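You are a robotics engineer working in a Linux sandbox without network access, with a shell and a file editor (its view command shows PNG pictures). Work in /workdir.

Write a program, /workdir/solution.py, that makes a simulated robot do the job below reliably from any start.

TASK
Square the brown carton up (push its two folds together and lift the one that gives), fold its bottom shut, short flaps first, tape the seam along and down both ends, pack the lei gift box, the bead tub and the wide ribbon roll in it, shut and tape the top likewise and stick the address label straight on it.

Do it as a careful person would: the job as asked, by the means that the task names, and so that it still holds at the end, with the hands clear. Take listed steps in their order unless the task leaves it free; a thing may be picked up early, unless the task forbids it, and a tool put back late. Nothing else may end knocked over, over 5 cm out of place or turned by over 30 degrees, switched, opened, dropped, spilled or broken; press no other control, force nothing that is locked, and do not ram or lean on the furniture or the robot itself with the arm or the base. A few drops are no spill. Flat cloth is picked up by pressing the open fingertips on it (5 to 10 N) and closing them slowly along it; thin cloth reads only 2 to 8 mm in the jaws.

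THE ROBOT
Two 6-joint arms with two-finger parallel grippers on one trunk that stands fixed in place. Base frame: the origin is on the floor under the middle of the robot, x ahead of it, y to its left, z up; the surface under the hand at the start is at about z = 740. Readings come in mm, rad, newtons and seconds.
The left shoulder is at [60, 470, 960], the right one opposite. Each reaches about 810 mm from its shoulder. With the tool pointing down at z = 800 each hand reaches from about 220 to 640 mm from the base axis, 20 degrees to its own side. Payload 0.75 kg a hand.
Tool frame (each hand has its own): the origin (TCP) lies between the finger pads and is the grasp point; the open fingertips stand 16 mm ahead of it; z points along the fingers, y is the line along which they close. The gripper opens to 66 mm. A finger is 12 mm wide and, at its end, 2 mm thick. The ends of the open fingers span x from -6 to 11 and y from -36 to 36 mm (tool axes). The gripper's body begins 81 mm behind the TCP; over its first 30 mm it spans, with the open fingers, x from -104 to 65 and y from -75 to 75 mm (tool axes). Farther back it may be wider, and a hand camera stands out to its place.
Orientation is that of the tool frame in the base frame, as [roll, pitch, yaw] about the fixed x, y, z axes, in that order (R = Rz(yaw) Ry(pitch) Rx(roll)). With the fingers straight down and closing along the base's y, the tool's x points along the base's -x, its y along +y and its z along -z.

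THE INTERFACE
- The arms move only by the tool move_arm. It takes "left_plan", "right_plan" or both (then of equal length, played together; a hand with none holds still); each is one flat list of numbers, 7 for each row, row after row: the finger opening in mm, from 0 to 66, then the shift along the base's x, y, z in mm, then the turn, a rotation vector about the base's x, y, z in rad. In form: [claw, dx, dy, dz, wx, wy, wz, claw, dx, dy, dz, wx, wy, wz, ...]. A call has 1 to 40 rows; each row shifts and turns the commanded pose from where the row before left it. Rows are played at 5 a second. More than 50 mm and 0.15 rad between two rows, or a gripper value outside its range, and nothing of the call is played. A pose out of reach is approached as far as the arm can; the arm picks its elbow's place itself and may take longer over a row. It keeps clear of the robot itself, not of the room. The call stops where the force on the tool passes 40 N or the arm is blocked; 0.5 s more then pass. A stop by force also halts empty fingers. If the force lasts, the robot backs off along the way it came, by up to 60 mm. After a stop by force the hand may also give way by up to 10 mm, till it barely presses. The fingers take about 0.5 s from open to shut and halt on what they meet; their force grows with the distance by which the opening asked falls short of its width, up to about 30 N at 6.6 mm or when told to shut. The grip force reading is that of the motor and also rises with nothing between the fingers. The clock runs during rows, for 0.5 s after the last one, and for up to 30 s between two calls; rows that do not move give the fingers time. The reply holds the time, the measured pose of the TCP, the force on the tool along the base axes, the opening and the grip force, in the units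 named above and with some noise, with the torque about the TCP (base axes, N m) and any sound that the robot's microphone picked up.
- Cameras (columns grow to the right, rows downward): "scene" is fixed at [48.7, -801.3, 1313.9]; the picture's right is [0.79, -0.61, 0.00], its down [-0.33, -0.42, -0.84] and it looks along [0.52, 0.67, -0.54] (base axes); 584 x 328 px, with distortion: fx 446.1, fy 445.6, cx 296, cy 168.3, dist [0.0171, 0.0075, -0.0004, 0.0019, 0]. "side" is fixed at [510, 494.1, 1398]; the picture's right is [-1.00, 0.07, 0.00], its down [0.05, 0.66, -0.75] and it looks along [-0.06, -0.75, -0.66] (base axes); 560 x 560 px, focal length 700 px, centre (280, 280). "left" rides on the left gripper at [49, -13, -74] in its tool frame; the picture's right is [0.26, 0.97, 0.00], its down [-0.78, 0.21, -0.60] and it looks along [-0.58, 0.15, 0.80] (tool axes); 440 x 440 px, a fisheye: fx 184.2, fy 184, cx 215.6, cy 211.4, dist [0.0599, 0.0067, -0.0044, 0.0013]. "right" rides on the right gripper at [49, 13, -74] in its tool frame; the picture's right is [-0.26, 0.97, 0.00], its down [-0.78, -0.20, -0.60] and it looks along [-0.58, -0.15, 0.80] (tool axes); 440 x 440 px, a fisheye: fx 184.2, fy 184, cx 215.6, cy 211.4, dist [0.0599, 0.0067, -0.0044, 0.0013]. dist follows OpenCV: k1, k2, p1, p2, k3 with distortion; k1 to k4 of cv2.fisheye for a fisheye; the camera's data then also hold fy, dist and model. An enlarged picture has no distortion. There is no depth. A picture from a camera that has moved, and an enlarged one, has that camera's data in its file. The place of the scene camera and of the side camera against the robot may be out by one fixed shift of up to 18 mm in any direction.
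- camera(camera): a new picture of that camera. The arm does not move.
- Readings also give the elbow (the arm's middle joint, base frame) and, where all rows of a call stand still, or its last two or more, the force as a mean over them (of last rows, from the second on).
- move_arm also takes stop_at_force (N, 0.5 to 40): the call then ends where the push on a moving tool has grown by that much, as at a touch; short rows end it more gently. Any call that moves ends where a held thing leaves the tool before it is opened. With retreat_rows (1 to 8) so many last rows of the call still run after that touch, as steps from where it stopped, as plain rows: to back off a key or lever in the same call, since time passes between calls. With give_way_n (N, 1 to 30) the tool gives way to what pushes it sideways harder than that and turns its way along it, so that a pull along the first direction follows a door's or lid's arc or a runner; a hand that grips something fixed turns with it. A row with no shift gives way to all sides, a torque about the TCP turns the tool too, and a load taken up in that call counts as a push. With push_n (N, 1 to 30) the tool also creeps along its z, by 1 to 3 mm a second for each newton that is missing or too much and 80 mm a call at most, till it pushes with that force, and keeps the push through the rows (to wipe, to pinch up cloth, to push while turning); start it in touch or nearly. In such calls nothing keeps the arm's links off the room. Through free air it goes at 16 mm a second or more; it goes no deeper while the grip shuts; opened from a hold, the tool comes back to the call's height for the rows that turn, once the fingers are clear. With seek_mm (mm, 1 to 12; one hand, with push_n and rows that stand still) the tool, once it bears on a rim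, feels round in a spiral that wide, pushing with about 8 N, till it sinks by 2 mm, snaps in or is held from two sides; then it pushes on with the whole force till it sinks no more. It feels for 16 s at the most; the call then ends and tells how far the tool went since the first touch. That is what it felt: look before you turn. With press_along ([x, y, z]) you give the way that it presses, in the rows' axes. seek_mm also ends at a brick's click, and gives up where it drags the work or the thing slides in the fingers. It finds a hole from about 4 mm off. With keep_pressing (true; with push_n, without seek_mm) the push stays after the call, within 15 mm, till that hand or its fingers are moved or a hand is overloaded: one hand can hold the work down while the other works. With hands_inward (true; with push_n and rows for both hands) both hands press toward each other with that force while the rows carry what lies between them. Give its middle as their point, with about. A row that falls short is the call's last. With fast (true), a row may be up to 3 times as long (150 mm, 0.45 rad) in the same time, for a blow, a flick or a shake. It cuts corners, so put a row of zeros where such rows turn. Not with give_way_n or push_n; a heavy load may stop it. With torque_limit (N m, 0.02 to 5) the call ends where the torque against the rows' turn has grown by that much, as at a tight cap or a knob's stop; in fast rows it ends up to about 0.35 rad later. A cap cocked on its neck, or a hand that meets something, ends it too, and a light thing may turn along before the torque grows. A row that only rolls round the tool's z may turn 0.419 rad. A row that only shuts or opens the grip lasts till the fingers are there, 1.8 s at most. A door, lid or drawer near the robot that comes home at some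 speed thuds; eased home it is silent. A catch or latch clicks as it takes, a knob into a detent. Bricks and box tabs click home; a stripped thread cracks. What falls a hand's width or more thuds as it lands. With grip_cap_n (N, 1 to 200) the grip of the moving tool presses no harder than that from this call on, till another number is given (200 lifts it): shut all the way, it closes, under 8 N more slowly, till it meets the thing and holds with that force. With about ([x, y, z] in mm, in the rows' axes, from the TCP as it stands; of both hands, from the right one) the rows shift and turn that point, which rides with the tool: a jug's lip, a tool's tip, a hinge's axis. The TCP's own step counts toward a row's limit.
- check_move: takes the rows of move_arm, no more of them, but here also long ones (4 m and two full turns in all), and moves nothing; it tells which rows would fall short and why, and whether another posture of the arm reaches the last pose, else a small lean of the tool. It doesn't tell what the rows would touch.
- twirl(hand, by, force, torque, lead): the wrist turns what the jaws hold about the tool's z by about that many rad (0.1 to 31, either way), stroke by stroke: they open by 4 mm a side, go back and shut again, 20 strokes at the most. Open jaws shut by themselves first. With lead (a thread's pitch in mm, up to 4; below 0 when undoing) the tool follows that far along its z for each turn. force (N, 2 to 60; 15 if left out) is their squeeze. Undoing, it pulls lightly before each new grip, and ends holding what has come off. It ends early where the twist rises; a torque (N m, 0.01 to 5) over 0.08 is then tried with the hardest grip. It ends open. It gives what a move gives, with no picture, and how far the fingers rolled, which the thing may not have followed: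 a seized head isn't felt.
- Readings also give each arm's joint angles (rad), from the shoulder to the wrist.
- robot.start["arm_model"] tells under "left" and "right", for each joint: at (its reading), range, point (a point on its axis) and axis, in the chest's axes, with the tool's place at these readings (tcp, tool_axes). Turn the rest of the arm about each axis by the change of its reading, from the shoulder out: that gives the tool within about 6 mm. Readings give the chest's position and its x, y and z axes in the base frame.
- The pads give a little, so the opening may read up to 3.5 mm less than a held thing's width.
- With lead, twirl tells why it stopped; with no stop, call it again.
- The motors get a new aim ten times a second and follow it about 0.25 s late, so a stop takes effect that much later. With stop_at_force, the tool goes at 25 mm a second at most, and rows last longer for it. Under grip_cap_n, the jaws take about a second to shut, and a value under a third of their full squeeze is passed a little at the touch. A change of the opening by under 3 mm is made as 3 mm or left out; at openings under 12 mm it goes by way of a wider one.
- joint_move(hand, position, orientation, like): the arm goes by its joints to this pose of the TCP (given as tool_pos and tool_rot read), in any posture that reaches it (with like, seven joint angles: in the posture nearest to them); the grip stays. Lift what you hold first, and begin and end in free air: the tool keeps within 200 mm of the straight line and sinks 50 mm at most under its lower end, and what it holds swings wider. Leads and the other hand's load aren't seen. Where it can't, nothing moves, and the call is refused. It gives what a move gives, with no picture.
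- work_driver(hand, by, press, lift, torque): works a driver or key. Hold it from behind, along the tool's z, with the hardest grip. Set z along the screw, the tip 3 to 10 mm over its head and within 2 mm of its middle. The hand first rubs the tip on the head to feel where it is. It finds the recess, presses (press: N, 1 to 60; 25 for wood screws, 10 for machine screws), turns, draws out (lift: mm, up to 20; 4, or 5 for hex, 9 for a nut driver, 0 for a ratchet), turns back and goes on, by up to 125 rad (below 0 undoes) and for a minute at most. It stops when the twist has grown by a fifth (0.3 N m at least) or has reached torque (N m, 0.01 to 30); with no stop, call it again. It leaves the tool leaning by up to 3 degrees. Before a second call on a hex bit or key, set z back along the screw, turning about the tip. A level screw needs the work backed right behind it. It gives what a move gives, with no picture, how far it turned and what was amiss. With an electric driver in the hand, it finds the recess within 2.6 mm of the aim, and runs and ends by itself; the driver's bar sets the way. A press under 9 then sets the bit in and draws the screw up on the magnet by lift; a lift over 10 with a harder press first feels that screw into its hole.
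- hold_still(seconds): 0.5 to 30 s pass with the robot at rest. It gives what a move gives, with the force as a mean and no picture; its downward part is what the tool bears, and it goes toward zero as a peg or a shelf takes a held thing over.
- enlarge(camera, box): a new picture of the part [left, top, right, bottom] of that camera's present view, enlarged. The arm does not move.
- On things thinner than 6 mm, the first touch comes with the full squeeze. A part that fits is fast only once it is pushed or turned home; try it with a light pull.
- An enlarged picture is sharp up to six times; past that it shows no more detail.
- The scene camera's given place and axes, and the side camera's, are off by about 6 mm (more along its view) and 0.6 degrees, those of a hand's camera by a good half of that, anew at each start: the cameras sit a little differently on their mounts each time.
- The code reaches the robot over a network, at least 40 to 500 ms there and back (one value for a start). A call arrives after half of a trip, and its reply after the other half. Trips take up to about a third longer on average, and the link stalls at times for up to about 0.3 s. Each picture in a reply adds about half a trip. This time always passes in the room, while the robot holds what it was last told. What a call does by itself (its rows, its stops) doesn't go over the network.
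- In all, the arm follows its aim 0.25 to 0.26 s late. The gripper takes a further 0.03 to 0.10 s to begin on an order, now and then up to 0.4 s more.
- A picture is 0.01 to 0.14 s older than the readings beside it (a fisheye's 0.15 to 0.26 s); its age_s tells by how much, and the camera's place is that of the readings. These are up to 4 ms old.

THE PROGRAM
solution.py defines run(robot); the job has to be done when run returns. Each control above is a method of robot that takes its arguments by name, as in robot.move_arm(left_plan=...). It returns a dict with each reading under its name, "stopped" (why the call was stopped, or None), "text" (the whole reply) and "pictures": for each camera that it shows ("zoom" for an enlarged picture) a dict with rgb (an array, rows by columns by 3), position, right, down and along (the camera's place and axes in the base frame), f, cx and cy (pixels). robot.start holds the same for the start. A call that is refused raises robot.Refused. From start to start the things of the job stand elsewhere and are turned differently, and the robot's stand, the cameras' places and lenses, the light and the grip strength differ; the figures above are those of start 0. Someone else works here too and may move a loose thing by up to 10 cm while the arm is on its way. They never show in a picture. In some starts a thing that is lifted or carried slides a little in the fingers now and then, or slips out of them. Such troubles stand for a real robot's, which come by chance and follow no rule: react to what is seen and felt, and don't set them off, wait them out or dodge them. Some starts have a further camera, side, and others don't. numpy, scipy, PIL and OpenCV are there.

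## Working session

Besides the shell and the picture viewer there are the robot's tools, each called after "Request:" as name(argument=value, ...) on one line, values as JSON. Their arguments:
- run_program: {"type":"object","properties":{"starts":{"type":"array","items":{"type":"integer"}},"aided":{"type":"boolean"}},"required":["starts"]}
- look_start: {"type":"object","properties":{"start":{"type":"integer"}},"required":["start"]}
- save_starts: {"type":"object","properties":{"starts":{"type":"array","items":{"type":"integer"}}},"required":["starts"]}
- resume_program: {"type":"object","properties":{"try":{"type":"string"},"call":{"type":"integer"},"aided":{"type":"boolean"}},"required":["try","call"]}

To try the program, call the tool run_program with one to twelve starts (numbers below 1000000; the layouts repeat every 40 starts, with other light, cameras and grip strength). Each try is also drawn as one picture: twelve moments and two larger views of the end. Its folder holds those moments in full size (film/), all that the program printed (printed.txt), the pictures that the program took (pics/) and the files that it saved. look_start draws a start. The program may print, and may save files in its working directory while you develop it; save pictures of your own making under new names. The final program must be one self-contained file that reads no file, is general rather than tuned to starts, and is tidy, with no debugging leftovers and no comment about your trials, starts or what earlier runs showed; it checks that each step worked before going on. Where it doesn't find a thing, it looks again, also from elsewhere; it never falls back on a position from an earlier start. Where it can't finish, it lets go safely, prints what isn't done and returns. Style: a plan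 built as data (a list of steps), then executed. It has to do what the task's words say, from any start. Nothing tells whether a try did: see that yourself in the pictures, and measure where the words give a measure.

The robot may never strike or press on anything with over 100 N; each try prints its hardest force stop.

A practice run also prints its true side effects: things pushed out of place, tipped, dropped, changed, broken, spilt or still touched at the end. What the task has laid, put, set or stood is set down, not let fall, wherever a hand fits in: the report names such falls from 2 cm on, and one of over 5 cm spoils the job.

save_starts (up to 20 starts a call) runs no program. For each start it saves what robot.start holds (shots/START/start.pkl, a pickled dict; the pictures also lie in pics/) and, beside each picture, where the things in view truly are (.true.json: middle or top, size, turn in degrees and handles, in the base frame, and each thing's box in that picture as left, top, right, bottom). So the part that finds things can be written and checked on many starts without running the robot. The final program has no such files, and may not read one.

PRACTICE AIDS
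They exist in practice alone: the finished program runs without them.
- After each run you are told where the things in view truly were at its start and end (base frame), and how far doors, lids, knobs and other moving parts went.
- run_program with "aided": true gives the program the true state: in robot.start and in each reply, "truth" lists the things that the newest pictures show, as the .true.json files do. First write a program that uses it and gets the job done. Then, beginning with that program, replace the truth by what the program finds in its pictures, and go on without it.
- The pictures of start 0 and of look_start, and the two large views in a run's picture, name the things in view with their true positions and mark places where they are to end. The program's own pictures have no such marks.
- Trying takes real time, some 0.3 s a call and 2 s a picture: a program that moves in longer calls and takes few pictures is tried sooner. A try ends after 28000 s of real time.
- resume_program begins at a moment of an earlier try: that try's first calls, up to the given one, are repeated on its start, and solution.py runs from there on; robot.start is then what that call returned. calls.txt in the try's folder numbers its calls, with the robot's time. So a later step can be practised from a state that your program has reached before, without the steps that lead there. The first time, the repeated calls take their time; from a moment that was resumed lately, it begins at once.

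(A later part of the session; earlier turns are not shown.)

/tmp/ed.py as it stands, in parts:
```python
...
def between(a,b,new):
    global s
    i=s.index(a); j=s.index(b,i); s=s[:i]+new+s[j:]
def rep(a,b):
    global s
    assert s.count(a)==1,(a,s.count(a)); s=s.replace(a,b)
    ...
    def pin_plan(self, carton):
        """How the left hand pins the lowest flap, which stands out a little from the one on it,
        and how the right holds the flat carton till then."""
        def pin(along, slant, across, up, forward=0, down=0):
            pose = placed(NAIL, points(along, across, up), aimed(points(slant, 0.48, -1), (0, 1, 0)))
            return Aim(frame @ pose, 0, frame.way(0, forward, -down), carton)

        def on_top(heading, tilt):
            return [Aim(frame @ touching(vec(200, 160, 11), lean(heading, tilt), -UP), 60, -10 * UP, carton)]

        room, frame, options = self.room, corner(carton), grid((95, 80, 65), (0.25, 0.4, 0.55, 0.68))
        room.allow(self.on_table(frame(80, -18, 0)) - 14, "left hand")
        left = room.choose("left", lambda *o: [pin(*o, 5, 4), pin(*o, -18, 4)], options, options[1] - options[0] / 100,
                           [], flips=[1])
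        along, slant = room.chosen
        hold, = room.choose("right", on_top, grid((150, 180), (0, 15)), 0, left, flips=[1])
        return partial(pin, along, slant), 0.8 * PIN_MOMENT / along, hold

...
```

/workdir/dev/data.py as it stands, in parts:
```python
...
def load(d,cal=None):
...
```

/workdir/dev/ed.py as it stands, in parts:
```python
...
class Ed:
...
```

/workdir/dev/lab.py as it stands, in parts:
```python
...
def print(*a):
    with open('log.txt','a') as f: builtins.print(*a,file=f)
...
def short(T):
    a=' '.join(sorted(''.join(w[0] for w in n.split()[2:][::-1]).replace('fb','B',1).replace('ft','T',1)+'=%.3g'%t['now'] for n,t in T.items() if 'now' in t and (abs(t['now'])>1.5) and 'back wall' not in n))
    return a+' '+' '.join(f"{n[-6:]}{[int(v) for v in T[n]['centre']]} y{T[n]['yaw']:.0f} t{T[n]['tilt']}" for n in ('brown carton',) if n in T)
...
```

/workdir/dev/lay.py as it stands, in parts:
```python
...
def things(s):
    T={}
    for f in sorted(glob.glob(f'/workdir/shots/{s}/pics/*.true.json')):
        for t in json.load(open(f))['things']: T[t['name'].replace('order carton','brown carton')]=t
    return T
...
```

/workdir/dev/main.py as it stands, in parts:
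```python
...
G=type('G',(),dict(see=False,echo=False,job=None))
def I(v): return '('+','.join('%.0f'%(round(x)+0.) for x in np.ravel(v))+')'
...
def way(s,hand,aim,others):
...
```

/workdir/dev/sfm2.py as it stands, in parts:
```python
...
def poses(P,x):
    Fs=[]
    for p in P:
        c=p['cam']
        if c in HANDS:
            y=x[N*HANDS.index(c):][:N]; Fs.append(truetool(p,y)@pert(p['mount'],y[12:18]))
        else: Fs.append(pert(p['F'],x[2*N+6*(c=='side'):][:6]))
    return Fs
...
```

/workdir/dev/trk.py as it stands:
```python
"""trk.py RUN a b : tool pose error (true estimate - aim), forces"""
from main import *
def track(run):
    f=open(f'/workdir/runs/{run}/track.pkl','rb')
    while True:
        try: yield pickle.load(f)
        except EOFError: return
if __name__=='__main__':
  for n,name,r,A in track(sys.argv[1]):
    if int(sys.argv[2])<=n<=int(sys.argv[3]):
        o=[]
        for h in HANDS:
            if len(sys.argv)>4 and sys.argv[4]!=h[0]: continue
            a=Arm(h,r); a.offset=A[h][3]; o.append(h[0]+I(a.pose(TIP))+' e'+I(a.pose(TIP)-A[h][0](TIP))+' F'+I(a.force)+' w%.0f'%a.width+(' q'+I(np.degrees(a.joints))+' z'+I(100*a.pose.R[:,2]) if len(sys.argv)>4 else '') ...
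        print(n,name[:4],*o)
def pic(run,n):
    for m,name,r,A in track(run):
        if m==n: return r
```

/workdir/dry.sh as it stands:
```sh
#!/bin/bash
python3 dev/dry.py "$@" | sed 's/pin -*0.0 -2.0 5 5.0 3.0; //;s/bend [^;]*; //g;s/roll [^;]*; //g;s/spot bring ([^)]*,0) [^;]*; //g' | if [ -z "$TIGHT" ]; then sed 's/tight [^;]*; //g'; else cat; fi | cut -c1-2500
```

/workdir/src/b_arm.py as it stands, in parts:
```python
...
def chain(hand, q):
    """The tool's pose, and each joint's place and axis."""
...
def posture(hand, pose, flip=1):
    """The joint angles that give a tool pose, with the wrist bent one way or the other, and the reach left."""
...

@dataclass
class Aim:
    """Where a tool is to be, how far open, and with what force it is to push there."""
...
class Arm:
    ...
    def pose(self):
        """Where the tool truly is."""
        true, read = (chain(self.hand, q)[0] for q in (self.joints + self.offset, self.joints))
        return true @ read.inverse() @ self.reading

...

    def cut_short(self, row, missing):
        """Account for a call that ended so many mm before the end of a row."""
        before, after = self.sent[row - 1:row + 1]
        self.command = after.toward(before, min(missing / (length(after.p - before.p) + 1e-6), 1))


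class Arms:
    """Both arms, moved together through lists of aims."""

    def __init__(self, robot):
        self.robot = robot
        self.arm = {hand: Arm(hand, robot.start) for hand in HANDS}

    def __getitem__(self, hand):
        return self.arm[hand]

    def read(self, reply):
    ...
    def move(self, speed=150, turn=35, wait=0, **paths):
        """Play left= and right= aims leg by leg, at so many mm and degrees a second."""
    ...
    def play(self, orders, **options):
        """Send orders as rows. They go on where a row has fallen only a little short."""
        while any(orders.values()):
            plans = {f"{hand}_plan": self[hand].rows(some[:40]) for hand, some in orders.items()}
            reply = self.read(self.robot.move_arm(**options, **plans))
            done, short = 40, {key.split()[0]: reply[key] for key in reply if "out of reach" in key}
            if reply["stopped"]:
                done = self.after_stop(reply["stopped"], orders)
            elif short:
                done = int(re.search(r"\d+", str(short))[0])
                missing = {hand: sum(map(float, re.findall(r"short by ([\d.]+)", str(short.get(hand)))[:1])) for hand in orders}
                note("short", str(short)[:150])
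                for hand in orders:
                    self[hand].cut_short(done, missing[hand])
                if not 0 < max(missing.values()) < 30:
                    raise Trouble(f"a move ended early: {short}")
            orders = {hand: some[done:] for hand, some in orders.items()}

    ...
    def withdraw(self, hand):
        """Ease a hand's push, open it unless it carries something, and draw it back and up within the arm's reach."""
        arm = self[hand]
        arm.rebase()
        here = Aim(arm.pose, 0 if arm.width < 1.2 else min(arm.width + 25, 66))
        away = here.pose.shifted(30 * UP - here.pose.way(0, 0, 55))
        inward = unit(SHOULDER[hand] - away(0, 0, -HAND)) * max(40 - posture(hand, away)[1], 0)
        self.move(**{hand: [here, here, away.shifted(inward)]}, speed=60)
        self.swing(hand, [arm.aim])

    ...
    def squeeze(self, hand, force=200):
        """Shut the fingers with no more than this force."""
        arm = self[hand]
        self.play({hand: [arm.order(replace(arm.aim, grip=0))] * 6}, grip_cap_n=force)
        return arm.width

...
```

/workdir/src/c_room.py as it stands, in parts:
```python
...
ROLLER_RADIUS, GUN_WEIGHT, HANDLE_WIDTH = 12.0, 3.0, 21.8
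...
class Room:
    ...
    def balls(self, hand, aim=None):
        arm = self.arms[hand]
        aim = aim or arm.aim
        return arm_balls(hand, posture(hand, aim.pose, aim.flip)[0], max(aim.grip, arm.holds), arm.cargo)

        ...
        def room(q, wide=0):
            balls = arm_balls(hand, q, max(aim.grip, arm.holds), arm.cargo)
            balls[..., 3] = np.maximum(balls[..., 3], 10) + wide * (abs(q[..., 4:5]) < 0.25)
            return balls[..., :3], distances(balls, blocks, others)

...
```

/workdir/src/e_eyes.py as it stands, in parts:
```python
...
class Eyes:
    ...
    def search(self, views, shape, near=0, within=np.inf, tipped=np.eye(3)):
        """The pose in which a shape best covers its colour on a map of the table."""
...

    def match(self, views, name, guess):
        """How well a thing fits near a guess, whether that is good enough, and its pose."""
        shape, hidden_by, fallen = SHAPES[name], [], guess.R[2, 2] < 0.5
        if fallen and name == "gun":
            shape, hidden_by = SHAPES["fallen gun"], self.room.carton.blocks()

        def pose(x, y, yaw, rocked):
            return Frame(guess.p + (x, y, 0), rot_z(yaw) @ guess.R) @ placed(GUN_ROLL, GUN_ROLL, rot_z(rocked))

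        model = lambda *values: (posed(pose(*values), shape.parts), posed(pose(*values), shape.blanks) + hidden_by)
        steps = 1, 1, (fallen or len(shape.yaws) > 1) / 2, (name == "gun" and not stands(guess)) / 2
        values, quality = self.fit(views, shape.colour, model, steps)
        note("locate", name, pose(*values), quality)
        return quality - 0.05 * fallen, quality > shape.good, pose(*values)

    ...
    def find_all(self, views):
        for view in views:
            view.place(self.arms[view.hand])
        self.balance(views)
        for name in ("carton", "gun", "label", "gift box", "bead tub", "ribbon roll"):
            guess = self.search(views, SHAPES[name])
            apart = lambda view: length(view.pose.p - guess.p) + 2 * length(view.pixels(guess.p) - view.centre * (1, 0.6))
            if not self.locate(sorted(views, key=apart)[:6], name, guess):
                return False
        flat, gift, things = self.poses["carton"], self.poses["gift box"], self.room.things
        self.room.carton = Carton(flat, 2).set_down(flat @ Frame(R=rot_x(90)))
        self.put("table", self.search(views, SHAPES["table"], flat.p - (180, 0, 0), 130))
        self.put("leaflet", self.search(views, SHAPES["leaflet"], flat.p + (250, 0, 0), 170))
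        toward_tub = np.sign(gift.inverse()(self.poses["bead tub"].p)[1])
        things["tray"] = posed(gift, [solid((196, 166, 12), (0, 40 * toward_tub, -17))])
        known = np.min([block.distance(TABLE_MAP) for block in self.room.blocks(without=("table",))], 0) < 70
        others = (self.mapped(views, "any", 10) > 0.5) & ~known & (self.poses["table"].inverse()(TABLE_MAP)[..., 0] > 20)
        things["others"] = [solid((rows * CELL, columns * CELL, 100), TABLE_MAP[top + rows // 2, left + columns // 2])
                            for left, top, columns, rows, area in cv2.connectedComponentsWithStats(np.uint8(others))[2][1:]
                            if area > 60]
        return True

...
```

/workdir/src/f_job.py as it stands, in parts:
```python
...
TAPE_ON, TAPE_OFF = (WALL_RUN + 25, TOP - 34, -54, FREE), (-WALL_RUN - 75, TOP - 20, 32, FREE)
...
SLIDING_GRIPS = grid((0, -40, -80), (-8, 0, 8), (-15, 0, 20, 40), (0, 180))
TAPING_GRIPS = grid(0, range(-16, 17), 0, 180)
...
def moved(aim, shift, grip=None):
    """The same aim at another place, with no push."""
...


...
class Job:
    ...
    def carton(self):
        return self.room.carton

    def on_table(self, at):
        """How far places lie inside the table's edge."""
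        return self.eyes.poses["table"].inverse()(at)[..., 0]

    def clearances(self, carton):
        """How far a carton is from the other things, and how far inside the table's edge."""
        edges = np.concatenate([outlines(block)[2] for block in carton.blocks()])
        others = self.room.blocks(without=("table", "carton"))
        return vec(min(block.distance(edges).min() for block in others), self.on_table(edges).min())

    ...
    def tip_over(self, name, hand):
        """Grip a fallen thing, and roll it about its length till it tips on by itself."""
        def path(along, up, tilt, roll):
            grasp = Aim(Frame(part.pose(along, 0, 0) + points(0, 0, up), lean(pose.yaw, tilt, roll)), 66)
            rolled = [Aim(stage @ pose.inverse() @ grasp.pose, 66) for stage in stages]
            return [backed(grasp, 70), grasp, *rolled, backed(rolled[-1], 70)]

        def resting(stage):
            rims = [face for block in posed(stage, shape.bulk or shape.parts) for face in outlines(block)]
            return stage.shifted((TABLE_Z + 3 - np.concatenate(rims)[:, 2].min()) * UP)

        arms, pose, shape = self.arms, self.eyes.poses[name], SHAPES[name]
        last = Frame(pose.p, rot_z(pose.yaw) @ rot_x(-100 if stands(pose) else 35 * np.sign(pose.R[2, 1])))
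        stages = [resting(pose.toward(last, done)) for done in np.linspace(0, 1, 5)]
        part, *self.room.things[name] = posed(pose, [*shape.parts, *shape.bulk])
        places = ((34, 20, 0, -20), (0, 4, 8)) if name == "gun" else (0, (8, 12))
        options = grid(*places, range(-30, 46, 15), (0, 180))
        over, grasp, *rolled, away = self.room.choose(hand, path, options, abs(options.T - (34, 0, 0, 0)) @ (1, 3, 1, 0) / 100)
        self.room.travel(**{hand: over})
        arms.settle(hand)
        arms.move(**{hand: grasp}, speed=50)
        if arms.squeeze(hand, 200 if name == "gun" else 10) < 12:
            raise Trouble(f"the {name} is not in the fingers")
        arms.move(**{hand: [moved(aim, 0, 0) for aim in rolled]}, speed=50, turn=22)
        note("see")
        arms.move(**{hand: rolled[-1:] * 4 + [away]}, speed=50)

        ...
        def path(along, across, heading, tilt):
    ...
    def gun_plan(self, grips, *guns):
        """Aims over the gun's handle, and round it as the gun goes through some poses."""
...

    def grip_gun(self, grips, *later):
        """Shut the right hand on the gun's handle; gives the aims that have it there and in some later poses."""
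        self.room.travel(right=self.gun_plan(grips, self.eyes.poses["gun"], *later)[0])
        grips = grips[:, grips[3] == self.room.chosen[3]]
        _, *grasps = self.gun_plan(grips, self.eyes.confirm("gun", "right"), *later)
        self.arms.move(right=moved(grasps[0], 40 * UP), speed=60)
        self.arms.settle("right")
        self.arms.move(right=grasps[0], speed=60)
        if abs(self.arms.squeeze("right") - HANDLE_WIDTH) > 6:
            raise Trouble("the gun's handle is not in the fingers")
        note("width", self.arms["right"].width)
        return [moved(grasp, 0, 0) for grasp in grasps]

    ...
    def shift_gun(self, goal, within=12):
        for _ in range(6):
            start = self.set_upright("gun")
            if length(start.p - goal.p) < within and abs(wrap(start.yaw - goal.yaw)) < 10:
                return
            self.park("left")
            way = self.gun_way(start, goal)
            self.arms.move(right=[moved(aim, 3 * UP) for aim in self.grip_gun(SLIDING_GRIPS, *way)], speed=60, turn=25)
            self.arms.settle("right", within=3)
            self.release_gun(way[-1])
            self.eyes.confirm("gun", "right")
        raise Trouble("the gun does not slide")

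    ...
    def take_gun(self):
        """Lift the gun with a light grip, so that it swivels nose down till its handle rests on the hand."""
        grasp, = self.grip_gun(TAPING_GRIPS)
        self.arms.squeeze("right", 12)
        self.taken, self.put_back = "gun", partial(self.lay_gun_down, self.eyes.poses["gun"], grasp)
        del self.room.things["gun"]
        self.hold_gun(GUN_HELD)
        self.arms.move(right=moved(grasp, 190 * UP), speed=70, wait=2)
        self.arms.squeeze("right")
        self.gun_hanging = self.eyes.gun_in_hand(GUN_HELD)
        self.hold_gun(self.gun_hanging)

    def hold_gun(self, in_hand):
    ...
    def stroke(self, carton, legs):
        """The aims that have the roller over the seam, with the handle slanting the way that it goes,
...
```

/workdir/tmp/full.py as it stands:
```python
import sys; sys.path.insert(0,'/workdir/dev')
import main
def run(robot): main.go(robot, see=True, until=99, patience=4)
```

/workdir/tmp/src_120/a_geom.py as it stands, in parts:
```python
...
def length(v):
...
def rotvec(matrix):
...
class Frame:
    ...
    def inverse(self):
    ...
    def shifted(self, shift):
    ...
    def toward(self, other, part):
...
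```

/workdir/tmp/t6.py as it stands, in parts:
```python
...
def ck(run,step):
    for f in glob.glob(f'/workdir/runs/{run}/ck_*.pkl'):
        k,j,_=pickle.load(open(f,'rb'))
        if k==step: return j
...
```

```bash
cd /workdir; python3 tmp/t8.py 120 121 | tail -50
```

```text
120_start0 | 299:dz1 22.0/12 22.0/12 21.7/29 | 687:dz1 22.0/12 22.0/13 21.7/30
120_start1 | 322:dz-1 22.1/10 21.8/10 21.8/33 | 718:dz-0 22.1/10 21.8/10 21.8/32
120_start11 | 297:dz-1 22.0/10 22.0/10 21.7/33
120_start12 | 303:dz-3 22.1/11 21.9/12 21.8/21
120_start13 | 330:dz-3 22.0/12 22.0/12 22.0/19 | 459:dz-2 22.0/12 22.0/12 22.0/20 | 563:dz-0 22.0/13 22.0/12 22.0/20
120_start2 | 323:dz-0 22.0/11 22.0/11 22.0/26 | 720:dz-1 22.0/11 22.0/11 22.0/27 | 752:dz-1 22.0/11 22.0/11 22.0/11
120_start3 | 294:dz-2 22.0/10 22.0/10 21.8/32
120_start4 | 310:dz-1 21.9/12 0.0/0!7 0.0/0 | 334:dz-2 22.1/12 21.9/12 21.9/29
120_start5 | 292:dz-1 22.0/10 22.0/10 21.7/33 | 395:dz-2 26.6/10 22.0/10!4 22.0/10 | 418:dz-3 26.2/10 22.0/10!4 22.0/10
120_start6 | 331:dz-0 21.9/12 21.9/12 21.9/24 | 717:dz-1 21.9/12 21.9/12 21.9/24
120_start7 | 380:dz-0 22.0/12 22.0/12 21.8/30 | 792:dz0 22.0/12 22.0/12 21.8/29
120_start9 | 311:dz-1 22.0/10 21.8/10 21.8/33 | 705:dz-1 22.0/10 21.8/10 21.8/32
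121_start0 | 23:dz-1 22.0/13 0.0/13!9 0.0/14
121_start1 | 21:dz-0 22.1/13 21.8/14 21.8/33
121_start11 | 22:dz-2 22.0/14 22.0/14 21.7/33
121_start2 | 22:dz-1 22.0/11 22.0/11 22.0/27 | 81:dz-1 22.0/11 5.0/0!14 0.0/21
121_start3 | 23:dz-0 22.0/13 22.0/13 21.8/32 | 88:dz-2 22.0/14 8.2/0!9 0.2/0
121_start4 | 24:dz-0 21.9/12 21.9/11 21.9/29 | 85:dz0 21.9/12 21.9/12 21.9/29
121_start5 | 23:dz2 22.0/14 22.0/13 21.7/33 | 71:dz0 22.0/13 22.0/13 21.7/33
121_start6 | 24:dz-1 21.9/12 21.9/12 21.9/24
121_start7 | 22:dz0 22.0/12 22.0/12 21.8/29
121_start9 | 22:dz0 21.8/14 21.8/13 21.8/32 | 97:dz-2 22.1/14 21.8/13 21.8/33
```

```bash
cd /workdir && cat tmp/t5.py | head -20; python3 tmp/t5.py 120 | cut -c1-260; for s in 2 3 4 5 11 12 13; do echo == $s; grep -h "STOP\|SOUND" runs/120_start$s/log.txt | cut -c1-150; done
```

```text
import sys,collections,glob; sys.path.insert(0,'/workdir/dev')
from trk import *
for run in sys.argv[1:]:
  for d in sorted(glob.glob(f'/workdir/runs/{run}_*')):
    L={}
    for l in open(d+'/log.txt'):
        w=l.split()
        if len(w)>2 and w[1]=='roll': L[int(w[0])-2]=w[2]
        if len(w)>2 and w[1]=='tape': L[int(w[0])]='tape'
    out=[]; last=''
    for n,name,r,A in track(os.path.basename(d)):
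        if n in L: last=(n,L[n])
        hd=str(r.get('heard',''))
        if re.search('snap|thud',hd) or ('left the tool' in str(r['stopped']) and length(A['right'][5])>50): out.append(f"{n}:{hd}{'/LEFT' if r['stopped'] else ''}@{last and last[1]}+{last and n-last[0]}")
    print(os.path.basename(d),*out,sep=' | ')
120_start0 | 384:snap@(-131,4)+7 | 767:rip, snap, rip@(-125,4)+0 | 777:snap@(-131,4)+7
120_start1 | 408:snap@(-131,4)+7 | 790:rip, snap, rip@(-125,4)+0 | 800:snap@(-131,4)+7
120_start11 | 379:snap@(-131,4)+7
120_start12 | 366:snap/LEFT@(-103,64)+8
120_start13 | 424:snap@(-125,40)+6 | 546:snap@(-125,40)+9 | 656:snap, thud/LEFT@(-131,4)+7
120_start2 | 414:snap@(-131,4)+7 | 724:/LEFT@(-131,4)+317
120_start3 | 383:snap/LEFT@(-131,4)+7
120_start4 | 310:/LEFT@+ | 421:snap@(-133,40)+26
120_start5 | 354:snap@(93,64)+8 | 395:/LEFT@(93,64)+49 | 418:/LEFT@(93,64)+72 | 422:/LEFT@(93,64)+76
120_start6 | 417:snap@(-131,4)+7 | 791:rip, snap, rip@(-125,4)+0 | 801:snap@(-131,4)+7
120_start7 | 471:snap@(-131,4)+7 | 876:rip, snap, rip@(-125,4)+0 | 886:snap@(-131,4)+7
120_start9 | 392:snap@(-131,4)+7 | 777:rip, snap, rip@(-125,4)+0 | 787:snap@(-131,4)+7
== 2
662 STOP stopped in row 25 (right hand): the held thing left the tool; the commanded pose is now the measured one
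724 STOP stopped in row 24 (right hand): the held thing left the tool; the commanded pose is now the measured one
== 3
383 STOP stopped in row 37 (right hand): the held thing left the tool; the commanded pose is now the measured one
== 4
242 STOP stopped in row 9 (right hand): the held thing left the tool; the commanded pose is now the measured one
310 STOP stopped in row 7 (right hand): the held thing left the tool; the commanded pose is now the measured one
422 STOP stopped in row 8 (right hand): the arm was blocked; the commanded pose is now the measured one
== 5
356 STOP stopped in row 2 (right hand): the force on the tool passed its limit at 48 N (the readings are from after the
395 STOP stopped in row 4 (right hand): the held thing left the tool; the commanded pose is now the measured one
418 STOP stopped in row 4 (right hand): the held thing left the tool; the commanded pose is now the measured one
422 STOP stopped in row 10 (right hand): the held thing left the tool; the commanded pose is now the measured one
428 STOP stopped in row 5 (right hand): the force on the tool passed its limit at 42 N (the readings are from after the
== 11
525 STOP stopped in row 4 (right hand): the held thing left the tool; the commanded pose is now the measured one
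== 12
236 STOP stopped in row 29 (left hand): the held thing left the tool; the commanded pose is now the measured one
366 STOP stopped in row 36 (right hand): the held thing left the tool; the commanded pose is now the measured one
== 13
656 STOP stopped in row 28 (right hand): the held thing left the tool; the commanded pose is now the measured one
```

```bash
cd /workdir && cat dev/trk.py | head -30; for s in 3 12; do tail -n 14 runs/120_start$s/log.txt | cut -c1-170 | grep -v "near\|see" | head -0; done; grep -h "TROUBLE" runs/120_start{2,3,4,5,12,13}/log.txt | cut -c1-150; sed -n '381,384p' runs/120_start3/calls.txt | cut -c1-200
```

```text
"""trk.py RUN a b : tool pose error (true estimate - aim), forces"""
from main import *
def track(run):
    f=open(f'/workdir/runs/{run}/track.pkl','rb')
    while True:
        try: yield pickle.load(f)
        except EOFError: return
if __name__=='__main__':
  for n,name,r,A in track(sys.argv[1]):
    if int(sys.argv[2])<=n<=int(sys.argv[3]):
        o=[]
        for h in HANDS:
            if len(sys.argv)>4 and sys.argv[4]!=h[0]: continue
            a=Arm(h,r); a.offset=A[h][3]; o.append(h[0]+I(a.pose(TIP))+' e'+I(a.pose(TIP)-A[h][0](TIP))+' F'+I(a.force)+' w%.0f'%a.width+(' q'+I(np.degrees(a.joints))+' z'+I(100*a.pose.R[:,2]) if len(sys.argv)>4 else ''))
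        print(n,name[:4],*o)
def pic(run,n):
    for m,name,r,A in track(run):
        if m==n: return r
725 TROUBLE a move ended early: stopped in row 24 (right hand): the held thing left the tool; the commanded pose is now the measured one ['tape:823', 
750 TROUBLE a place is out of the right arm's reach ['tape:822', 'take_gun:739', 'move:190', 'order:135'] 
755 TROUBLE the right arm finds no free way ['recover:182', 'lay_gun_down:751', 'travel:288', 'way:90', 'way:277'] 
760 TROUBLE a move ended early: {'right': 'row 1 (row 1: the arm is stretched; short by 7.0 mm and 0.0 rad)'} ['recover:182', 'lay_gun_down:751', 'tra
780 TROUBLE a place is out of the right arm's reach ['tape:822', 'take_gun:739', 'move:190', 'order:135'] 
384 TROUBLE a move ended early: stopped in row 37 (right hand): the held thing left the tool; the commanded pose is now the measured one ['tape:833', 
404 TROUBLE the gun is not to be seen ['tape:822', 'take_gun:734', 'grip_gun:686', 'seek:274'] 
424 TROUBLE the gun is not to be seen ['tape:822', 'take_gun:734', 'grip_gun:686', 'seek:274'] 
444 TROUBLE the gun is not to be seen ['tape:822', 'take_gun:734', 'grip_gun:686', 'seek:274'] 
464 TROUBLE the gun is not to be seen ['tape:822', 'take_gun:734', 'grip_gun:686', 'seek:274'] 
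311 TROUBLE a move ended early: stopped in row 7 (right hand): the held thing left the tool; the commanded pose is now the measured one ['tape:822', '
406 TROUBLE a move ended early: {'left': 'row 1 (row 1: the arm would meet the other arm; short by 3.0 mm and 0.0 rad)'} ['tape:828', 'roll:789', 'mov
411 TROUBLE a move ended early: {'right': 'row 2 (row 2: the arm is stretched; short by 11.0 mm and 0.0 rad)'} ['recover:182', 'lay_gun_down:751', 'tr
416 TROUBLE a move ended early: {'right': 'row 1 (row 1: the arm is stretched; short by 7.0 mm and 0.0 rad)'} ['recover:182', 'lay_gun_down:751', 'tra
423 TROUBLE a move ended early: stopped in row 8 (right hand): the arm was blocked; the commanded pose is now the measured one ['recover:182', 'lay_gu
348 TROUBLE the roller is not on the carton ['tape:828', 'roll:796'] 
357 TROUBLE a move ended early: stopped in row 2 (right hand): the force on the tool passed its limit at 48 N (the readings are from after the stop); 
396 TROUBLE a move ended early: stopped in row 4 (right hand): the held thing left the tool; the commanded pose is now the measured one ['tape:822', '
419 TROUBLE a move ended early: stopped in row 4 (right hand): the held thing left the tool; the commanded pose is now the measured one ['tape:822', '
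429 TROUBLE a move ended early: stopped in row 5 (right hand): the force on the tool passed its limit at 42 N (the readings are from after the stop); 
360 TROUBLE a place is out of the right arm's reach ['tape:828', 'roll:789', 'move:190', 'order:135'] 
367 TROUBLE a move ended early: stopped in row 36 (right hand): the held thing left the tool; the commanded pose is now the measured one ['recover:182
388 TROUBLE the gun is not to be seen ['tape:822', 'take_gun:734', 'grip_gun:686', 'seek:274'] 
408 TROUBLE the gun is not to be seen ['tape:822', 'take_gun:734', 'grip_gun:686', 'seek:274'] 
428 TROUBLE the gun is not to be seen ['tape:822', 'take_gun:734', 'grip_gun:686', 'seek:274'] 
420 TROUBLE the gun has slid in the fingers ['tape:828', 'roll:794'] 
540 TROUBLE a move ended early: {'right': 'row 1 (row 1: the arm would meet the other arm; short by 11.0 mm and 0.017 rad)'} ['tape:828', 'roll:789', 
657 TROUBLE a move ended early: stopped in row 28 (right hand): the held thing left the tool; the commanded pose is now the measured one ['tape:833', 
677 TROUBLE the gun is not to be seen ['tape:822', 'take_gun:734', 'grip_gun:686', 'seek:274'] 
697 TROUBLE the gun is not to be seen ['tape:822', 'take_gun:734', 'grip_gun:686', 'seek:274'] 
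381 794.4 s move_arm
382 796.7 s move_arm
383 804.6 s move_arm
384 805.6 s move_arm
```

```bash
cd /workdir && cat > tmp/t9.py <<'E'
import sys,glob,re
for run in sys.argv[1:]:
  for d in sorted(glob.glob(f'/workdir/runs/{run}_*')):
    seq=[];last=-99
    for l in open(d+'/log.txt'):
        w=l.split()
        if len(w)>2 and w[1]=='held':
            n=int(w[0])
            if n-last>22: seq.append([])
            seq[-1].append((n,w[2])); last=n
    print(d[-7:],' | '.join(f'{s[0][0]}{s[0][1]} {s[-4][1] if len(s)>4 else ""} {s[-1][0]}{s[-1][1]}' for s in seq))
E
python3 tmp/t9.py 120
```

```text
_start0 302(121,35,147) (124,32,152) 379(119,50,149) | 690(120,32,147) (116,31,156) 772(110,46,156)
_start1 325(131,33,141) (131,34,140) 403(133,43,136) | 721(130,35,143) (133,32,143) 795(131,40,141)
start11 300(133,32,140) (133,34,139) 374(132,41,138)
start12 306(125,35,147) (124,43,146) 360(129,34,148)
start13 333(137,32,136) (142,32,134) 420(148,68,109) | 462(132,31,137) (133,32,138) 539(136,66,122) | 566(128,32,142) (124,33,148) 651(123,62,139)
_start2 326(129,34,144) (121,35,155) 409(118,54,150) | 723(127,33,141)  723(127,33,141)
_start3 297(132,31,140) (130,46,135) 378(129,50,137)
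_start4 337(132,32,140) (137,34,134) 397(138,34,133)
_start5 295(145,34,134) (145,9,133) 348(147,6,132)
_start6 334(133,33,140) (136,34,140) 412(131,53,139) | 720(135,33,140) (137,33,140) 796(132,61,132)
_start7 383(129,32,141) (122,35,145) 466(119,53,140) | 795(127,35,143) (126,45,149) 881(127,50,148)
_start9 314(127,31,148) (127,30,148) 387(123,42,146) | 708(125,32,145) (125,30,148) 782(126,38,147)
```

```bash
cd /workdir && ls runs/120_start4 | grep -v "^f0\|^p0\|^ck_" ; cat tmp/t6.py | head; cat > tmp/t10.py <<'E'
import sys,glob; sys.path.insert(0,'/workdir/dev')
from main import *
import main
main.log=lambda *a:0; b_arm.HOOK[0]=lambda *a:0
def ck(run,step):
    for f in glob.glob(f'/workdir/runs/{run}/ck_*.pkl'):
        k,j,_=pickle.load(open(f,'rb'))
        if k==step: return j
def show(j,qs,every=4):
    for i,q in enumerate(qs):
        if i%every==0 or i==len(qs)-1:
            g=chain('right',q)[0]@GUN_HELD; print('  ',i,I(np.degrees(q)),'c',I(g(20,0,0)),'in',I(j.on_table(g(20,0,0))),'up',I(10*g.R[2]),'yaw',I(g.yaw))
def setto(j,aim):
    a=j.arms['right']; a.aim=aim; a.q=posture('right',aim.pose,1)[0]
if __name__=='__main__':
  for s in sys.argv[1:]:
    j=ck('120_start'+s,7); G.job=j; print(s,I([*j.carton.pose.p,j.carton.pose.yaw]),'edge',I(j.eyes.poses['table'].p),'gun',I(j.eyes.poses['gun'].p),'leaflet',I(j.eyes.poses['leaflet'].p))
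    j.room.carton=replace(j.carton,upper=SHUT); j.arms['left'].aim=PARKED['left']
    over,grasp=j.gun_plan(TAPING_GRIPS,j.eyes.poses['gun']); del j.room.things['gun']
    j.gun_hanging,j.felt,j.lead=GUN_HELD,np.zeros(3),np.zeros(3); j.hold_gun(GUN_HELD)
    on,off=j.stroke(j.carton,[TAPE_ON,TAPE_OFF]); up=moved(grasp,190*UP)
    setto(j,up); print(' out'); show(j,j.room.way('right',on,j.room.balls('left')))
    setto(j,off); print(' home'); show(j,j.room.way('right',up,j.room.balls('left')))
E
python3 tmp/t10.py 3 1
```

```text
calls.txt
film
film.png
log.txt
pics
printed.txt
solution.py
track.pkl
import sys,glob; sys.path.insert(0,'/workdir/dev')
from main import *
import f_job
def ck(run,step):
    for f in glob.glob(f'/workdir/runs/{run}/ck_*.pkl'):
        k,j,_=pickle.load(open(f,'rb'))
        if k==step: return j
if __name__=='__main__':
  G.spot=True
  for step in (7,16):
3 (405,-149,866,-46) edge (292,-216,740) gun (522,-681,769) leaflet (644,-176,740)
 out
   0 (-28,26,74,1,80,148) c (533,-675,908) in (237) up (-8,0,7) yaw (4)
   4 (-26,28,71,8,81,126) c (552,-615,908) in (256) up (-7,1,7) yaw (32)
   8 (-23,32,68,16,83,102) c (561,-556,914) in (266) up (-6,1,8) yaw (57)
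   12 (-21,35,64,24,84,78) c (562,-506,922) in (268) up (-4,0,9) yaw (77)
   16 (-18,38,61,32,85,54) c (561,-467,927) in (267) up (-3,-2,9) yaw (95)
   20 (-16,41,57,40,87,30) c (562,-434,928) in (268) up (-3,-5,8) yaw (112)
   24 (-13,44,54,48,88,6) c (568,-405,925) in (274) up (-4,-7,6) yaw (125)
   28 (-10,47,50,56,89,-18) c (581,-375,921) in (288) up (-5,-8,3) yaw (133)
   32 (-8,50,48,62,90,-36) c (595,-350,920) in (302) up (-6,-8,0) yaw (134)
 home
   0 (88,28,60,-49,81,36) c (252,11,1032) in (-38) up (-8,5,0) yaw (-46)
   4 (87,30,49,-48,86,27) c (269,12,1075) in (-21) up (-8,5,0) yaw (-46)
   8 (79,29,44,-45,87,30) c (321,-14,1089) in (31) up (-9,4,0) yaw (-53)
   12 (66,27,46,-40,85,42) c (392,-63,1083) in (102) up (-10,2,0) yaw (-65)
   16 (54,24,48,-34,84,54) c (454,-121,1081) in (163) up (-10,0,0) yaw (-19)
   20 (42,22,50,-29,82,66) c (507,-186,1085) in (215) up (-10,-2,1) yaw (84)
   24 (30,20,53,-24,81,79) c (550,-259,1083) in (257) up (-9,-4,2) yaw (73)
   28 (17,21,57,-19,81,94) c (578,-340,1042) in (285) up (-9,-4,4) yaw (64)
   32 (5,22,62,-14,81,109) c (592,-429,1004) in (298) up (-8,-3,5) yaw (51)
   36 (-7,23,66,-9,80,124) c (588,-522,968) in (293) up (-8,-2,6) yaw (34)
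   40 (-19,24,71,-4,80,138) c (563,-614,933) in (268) up (-7,-1,7) yaw (16)
   44 (-29,25,75,0,80,150) c (531,-680,908) in (235) up (-8,0,7) yaw (2)
1 (370,-157,866,-49) edge (248,-92,740) gun (446,-680,769) leaflet (676,-108,740)
 out
   0 (-33,13,94,1,74,144) c (457,-675,908) in (214) up (-8,0,7) yaw (3)
   4 (-31,16,91,8,75,122) c (478,-619,908) in (234) up (-7,1,7) yaw (31)
   8 (-28,19,87,16,77,98) c (490,-565,913) in (246) up (-6,1,8) yaw (55)
   12 (-25,23,84,24,79,74) c (495,-519,920) in (251) up (-4,0,9) yaw (75)
   16 (-22,26,81,32,80,51) c (498,-482,926) in (254) up (-3,-2,9) yaw (92)
   20 (-20,30,78,40,82,27) c (503,-452,927) in (258) up (-3,-5,8) yaw (108)
   24 (-17,33,75,47,84,3) c (513,-425,924) in (267) up (-3,-7,6) yaw (121)
   28 (-14,36,72,55,85,-21) c (529,-397,919) in (284) up (-4,-8,3) yaw (130)
   32 (-12,39,69,63,87,-43) c (551,-369,916) in (305) up (-6,-8,0) yaw (132)
   33 (-11,40,69,63,87,-44) c (553,-367,916) in (307) up (-6,-8,0) yaw (131)
 home
   0 (92,29,58,-50,86,39) c (224,9,1032) in (-25) up (-8,5,0) yaw (-49)
   4 (90,31,47,-49,90,30) c (241,10,1074) in (-8) up (-8,5,0) yaw (-49)
   8 (82,30,43,-46,91,32) c (293,-13,1090) in (44) up (-9,4,0) yaw (-55)
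   12 (70,26,47,-41,89,43) c (366,-61,1085) in (117) up (-10,3,0) yaw (-68)
   16 (58,22,51,-37,86,53) c (427,-119,1083) in (180) up (-10,1,0) yaw (-84)
   20 (46,19,55,-32,83,64) c (478,-183,1084) in (231) up (-10,-1,0) yaw (93)
   24 (33,15,59,-27,81,74) c (517,-254,1088) in (270) up (-10,-3,1) yaw (78)
   28 (21,14,65,-22,79,87) c (541,-331,1057) in (296) up (-9,-3,3) yaw (70)
   32 (9,14,71,-17,78,100) c (550,-411,1020) in (305) up (-8,-3,4) yaw (59)
   36 (-3,13,78,-12,77,113) c (544,-493,986) in (299) up (-8,-3,5) yaw (45)
   40 (-15,13,84,-7,75,126) c (521,-573,953) in (277) up (-8,-2,6) yaw (28)
   44 (-27,13,91,-2,74,139) c (481,-646,923) in (238) up (-8,-1,7) yaw (10)
   47 (-34,13,94,0,74,146) c (455,-679,908) in (212) up (-8,0,7) yaw (1)
```

```bash
cd /workdir && PYTHONPATH=dev python3 - <<'E'
from ed import *
with Ed('b_arm') as e:
    e.between('''    def cut_short(self''','''

class Arms''','''    def cut_short(self, row, missing):
        """Account for a call that ended so far (mm, with turns taken at the hand's length) before the end of a row."""
        before, after = self.sent[row - 1:row + 1]
        whole = length(after.p - before.p) + HAND * length(rotvec(after.R @ before.R.T))
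        self.command = after.toward(before, min(missing / (whole + 1e-6), 1))
''')
    e.rep('''                missing = {hand: sum(map(float, re.findall(r"short by ([\\d.]+)", str(short.get(hand)))[:1])) for hand in orders}
''','''                missing = {hand: shortfall(short.get(hand, "")) for hand in orders}
''')
    e.rep('''                if not 0 < max(missing.values()) < 30:''','''                if not 0 < max(missing.values()) < 35:''')
    e.rep('''@dataclass
class Aim:''','''def shortfall(remark):
    found = re.search(r"short by ([\\d.]+) mm and ([\\d.]+) rad", remark)
    return float(found[1]) + HAND * float(found[2]) if found else 0


@dataclass
class Aim:''')
    e.rep('''        self.move(**{hand: [here, here, away.shifted(inward)]}, speed=60)
''','''        q = posture(hand, away.shifted(inward), arm.aim.flip)[0].clip(*(JOINT_RANGE + (0.1, -0.1)).T + arm.offset)
        self.move(**{hand: [here, here, Aim(chain(hand, q)[0], q=q)]}, speed=60)
''')
with Ed('e_eyes') as e:
    e.rep('''        return quality - 0.05 * fallen, quality > shape.good, pose(*values)''','''        if fallen and self.on_table(pose(*values).p) < 0:
            quality = 0
        return quality - 0.05 * fallen, quality > shape.good, pose(*values)''')
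    e.rep('''    def match(self, views''','''    def on_table(self, at):
        """How far places lie inside the table's edge."""
        return self.poses["table"].inverse()(at)[..., 0]

    def match(self, views''')
    e.rep('''(self.poses["table"].inverse()(TABLE_MAP)[..., 0] > 20)''','''(self.on_table(TABLE_MAP) > 20)''')
with Ed('f_job') as e:
    e.between('''    def on_table(self, at):''','''    def clearances''','')
    e.s=e.s.replace('self.on_table(','self.eyes.on_table(')
    e.rep('''        arms.move(**{hand: grasp}, speed=50)
        if arms.squeeze(hand, 200 if''','''        arms.move(**{hand: grasp}, speed=25)
        if arms.squeeze(hand, 200 if''')
    e.rep('''    def grip_gun(self, grips, *later):''','''    def grip_gun(self, force, grips, *later):''')
    e.rep('''abs(self.arms.squeeze("right") - HANDLE_WIDTH) > 6''','''abs(self.arms.squeeze("right", force) - HANDLE_WIDTH) > 8''')
    e.rep('self.grip_gun(SLIDING_GRIPS, *way)','self.grip_gun(200, SLIDING_GRIPS, *way)')
    e.rep('''        grasp, = self.grip_gun(TAPING_GRIPS)
        self.arms.squeeze("right", 12)
''','''        grasp, = self.grip_gun(12, TAPING_GRIPS)
''')
E
cat dev/ed.py | head -20; grep -h -o "short by[^)]*)" runs/12[01]*/log.txt | sort | uniq -c | sort -rn | head -4; grep -n "on_table" dev/*.py | head; ./dry.sh 4 27
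```

```text
"""with Ed('f_job') as e: e.rep(a,b); e.between(a,b,new)"""
class Ed:
    def __init__(s,n): s.p=f'/workdir/{n}' if '.' in n else f'/workdir/src/{n}.py'; s.s=open(s.p).read()
    def __enter__(s): return s
    def __exit__(s,t,*a):
        if t is None: open(s.p,'w').write(s.s)
    def rep(s,a,b,n=1): assert s.s.count(a)==n,(a,s.s.count(a)); s.s=s.s.replace(a,b)
    def between(s,a,b,new): assert s.s.count(a)==1,a; i=s.s.index(a); j=s.s.index(b,i) if b else len(s.s); s.s=s.s[:i]+new+s.s[j:]
      3 short by 5.0 mm and 0.035 rad)
      3 short by 4.0 mm and 0.035 rad)
      3 short by 3.0 mm and 0.017 rad)
      3 short by 11.0 mm and 0.0 rad)
#### 4
[1] width 0; [2] spot bring (460,-220,-86,1) s8.3 5s; [3] spot carry (350,-170,-59) s1.4 11s; [4] lag 0.0 0.0; lag 0.0 0.0; [5] spot bring (340,-170,-44,1) s2.6 42s; [6] lag 0.0; [7] width 0; cam (322,-85,169) (106,30,0,220); [8] spot bring (360,-175,-70,1) s0.5 5s; spot carry (380,-200,-70) s1.3 2s; spot carry (380,-200,-70) s1.1 1s; [9] spot bring (340,-220,-38,1) s0.4 5s; [10] [11] [12] [13] spot bring (350,-190,-47,1) s1.3 3s; lag 0.0 0.0; lag 0.0 0.0; [14] [15] lag 0.0; [16] width 0; cam (322,-85,169) (103,30,0,220); [17] light 100.0 50.0; [18] [19] [20] width 0; [21] END t1416 12:20; 
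#### 27
[1] width 0; [2] spot bring (475,-140,-98,1) s2.2 22s; [3] spot bring (440,-125,-80,1) s0.2 3s; spot carry (350,-170,-56) s1.5 6s; [4] lag 0.0 0.0; lag 0.0 0.0; [5] spot bring (340,-170,-44,1) s2.6 43s; [6] lag 0.0; [7] width 0; cam (322,-85,169) (106,30,0,220); [8] spot bring (360,-150,-70,1) s0.5 6s; spot carry (380,-150,-70) s1.2 3s; spot carry (380,-150,-70) s1.0 1s; [9] spot bring (350,-190,-41,1) s0.4 3s; [10] [11] [12] [13] lag 0.0 0.0; lag 0.0 0.0; [14] spot bring (360,-180,-53,1) s4.0 33s; [15] lag 0.0; [16] width 0; cam (322,-85,169) (97,30,0,220); [17] light 100.0 50.0; [18] [19] [20] width 0; [21] END t1408 12:21; 
```

```bash
cd /workdir && rm -rf tmp/src_122 && cp -r src tmp/src_122 && sed -i 's/patience=4/patience=7/' tmp/full.py && cp tmp/full.py solution.py
```

```text
(no output)
```

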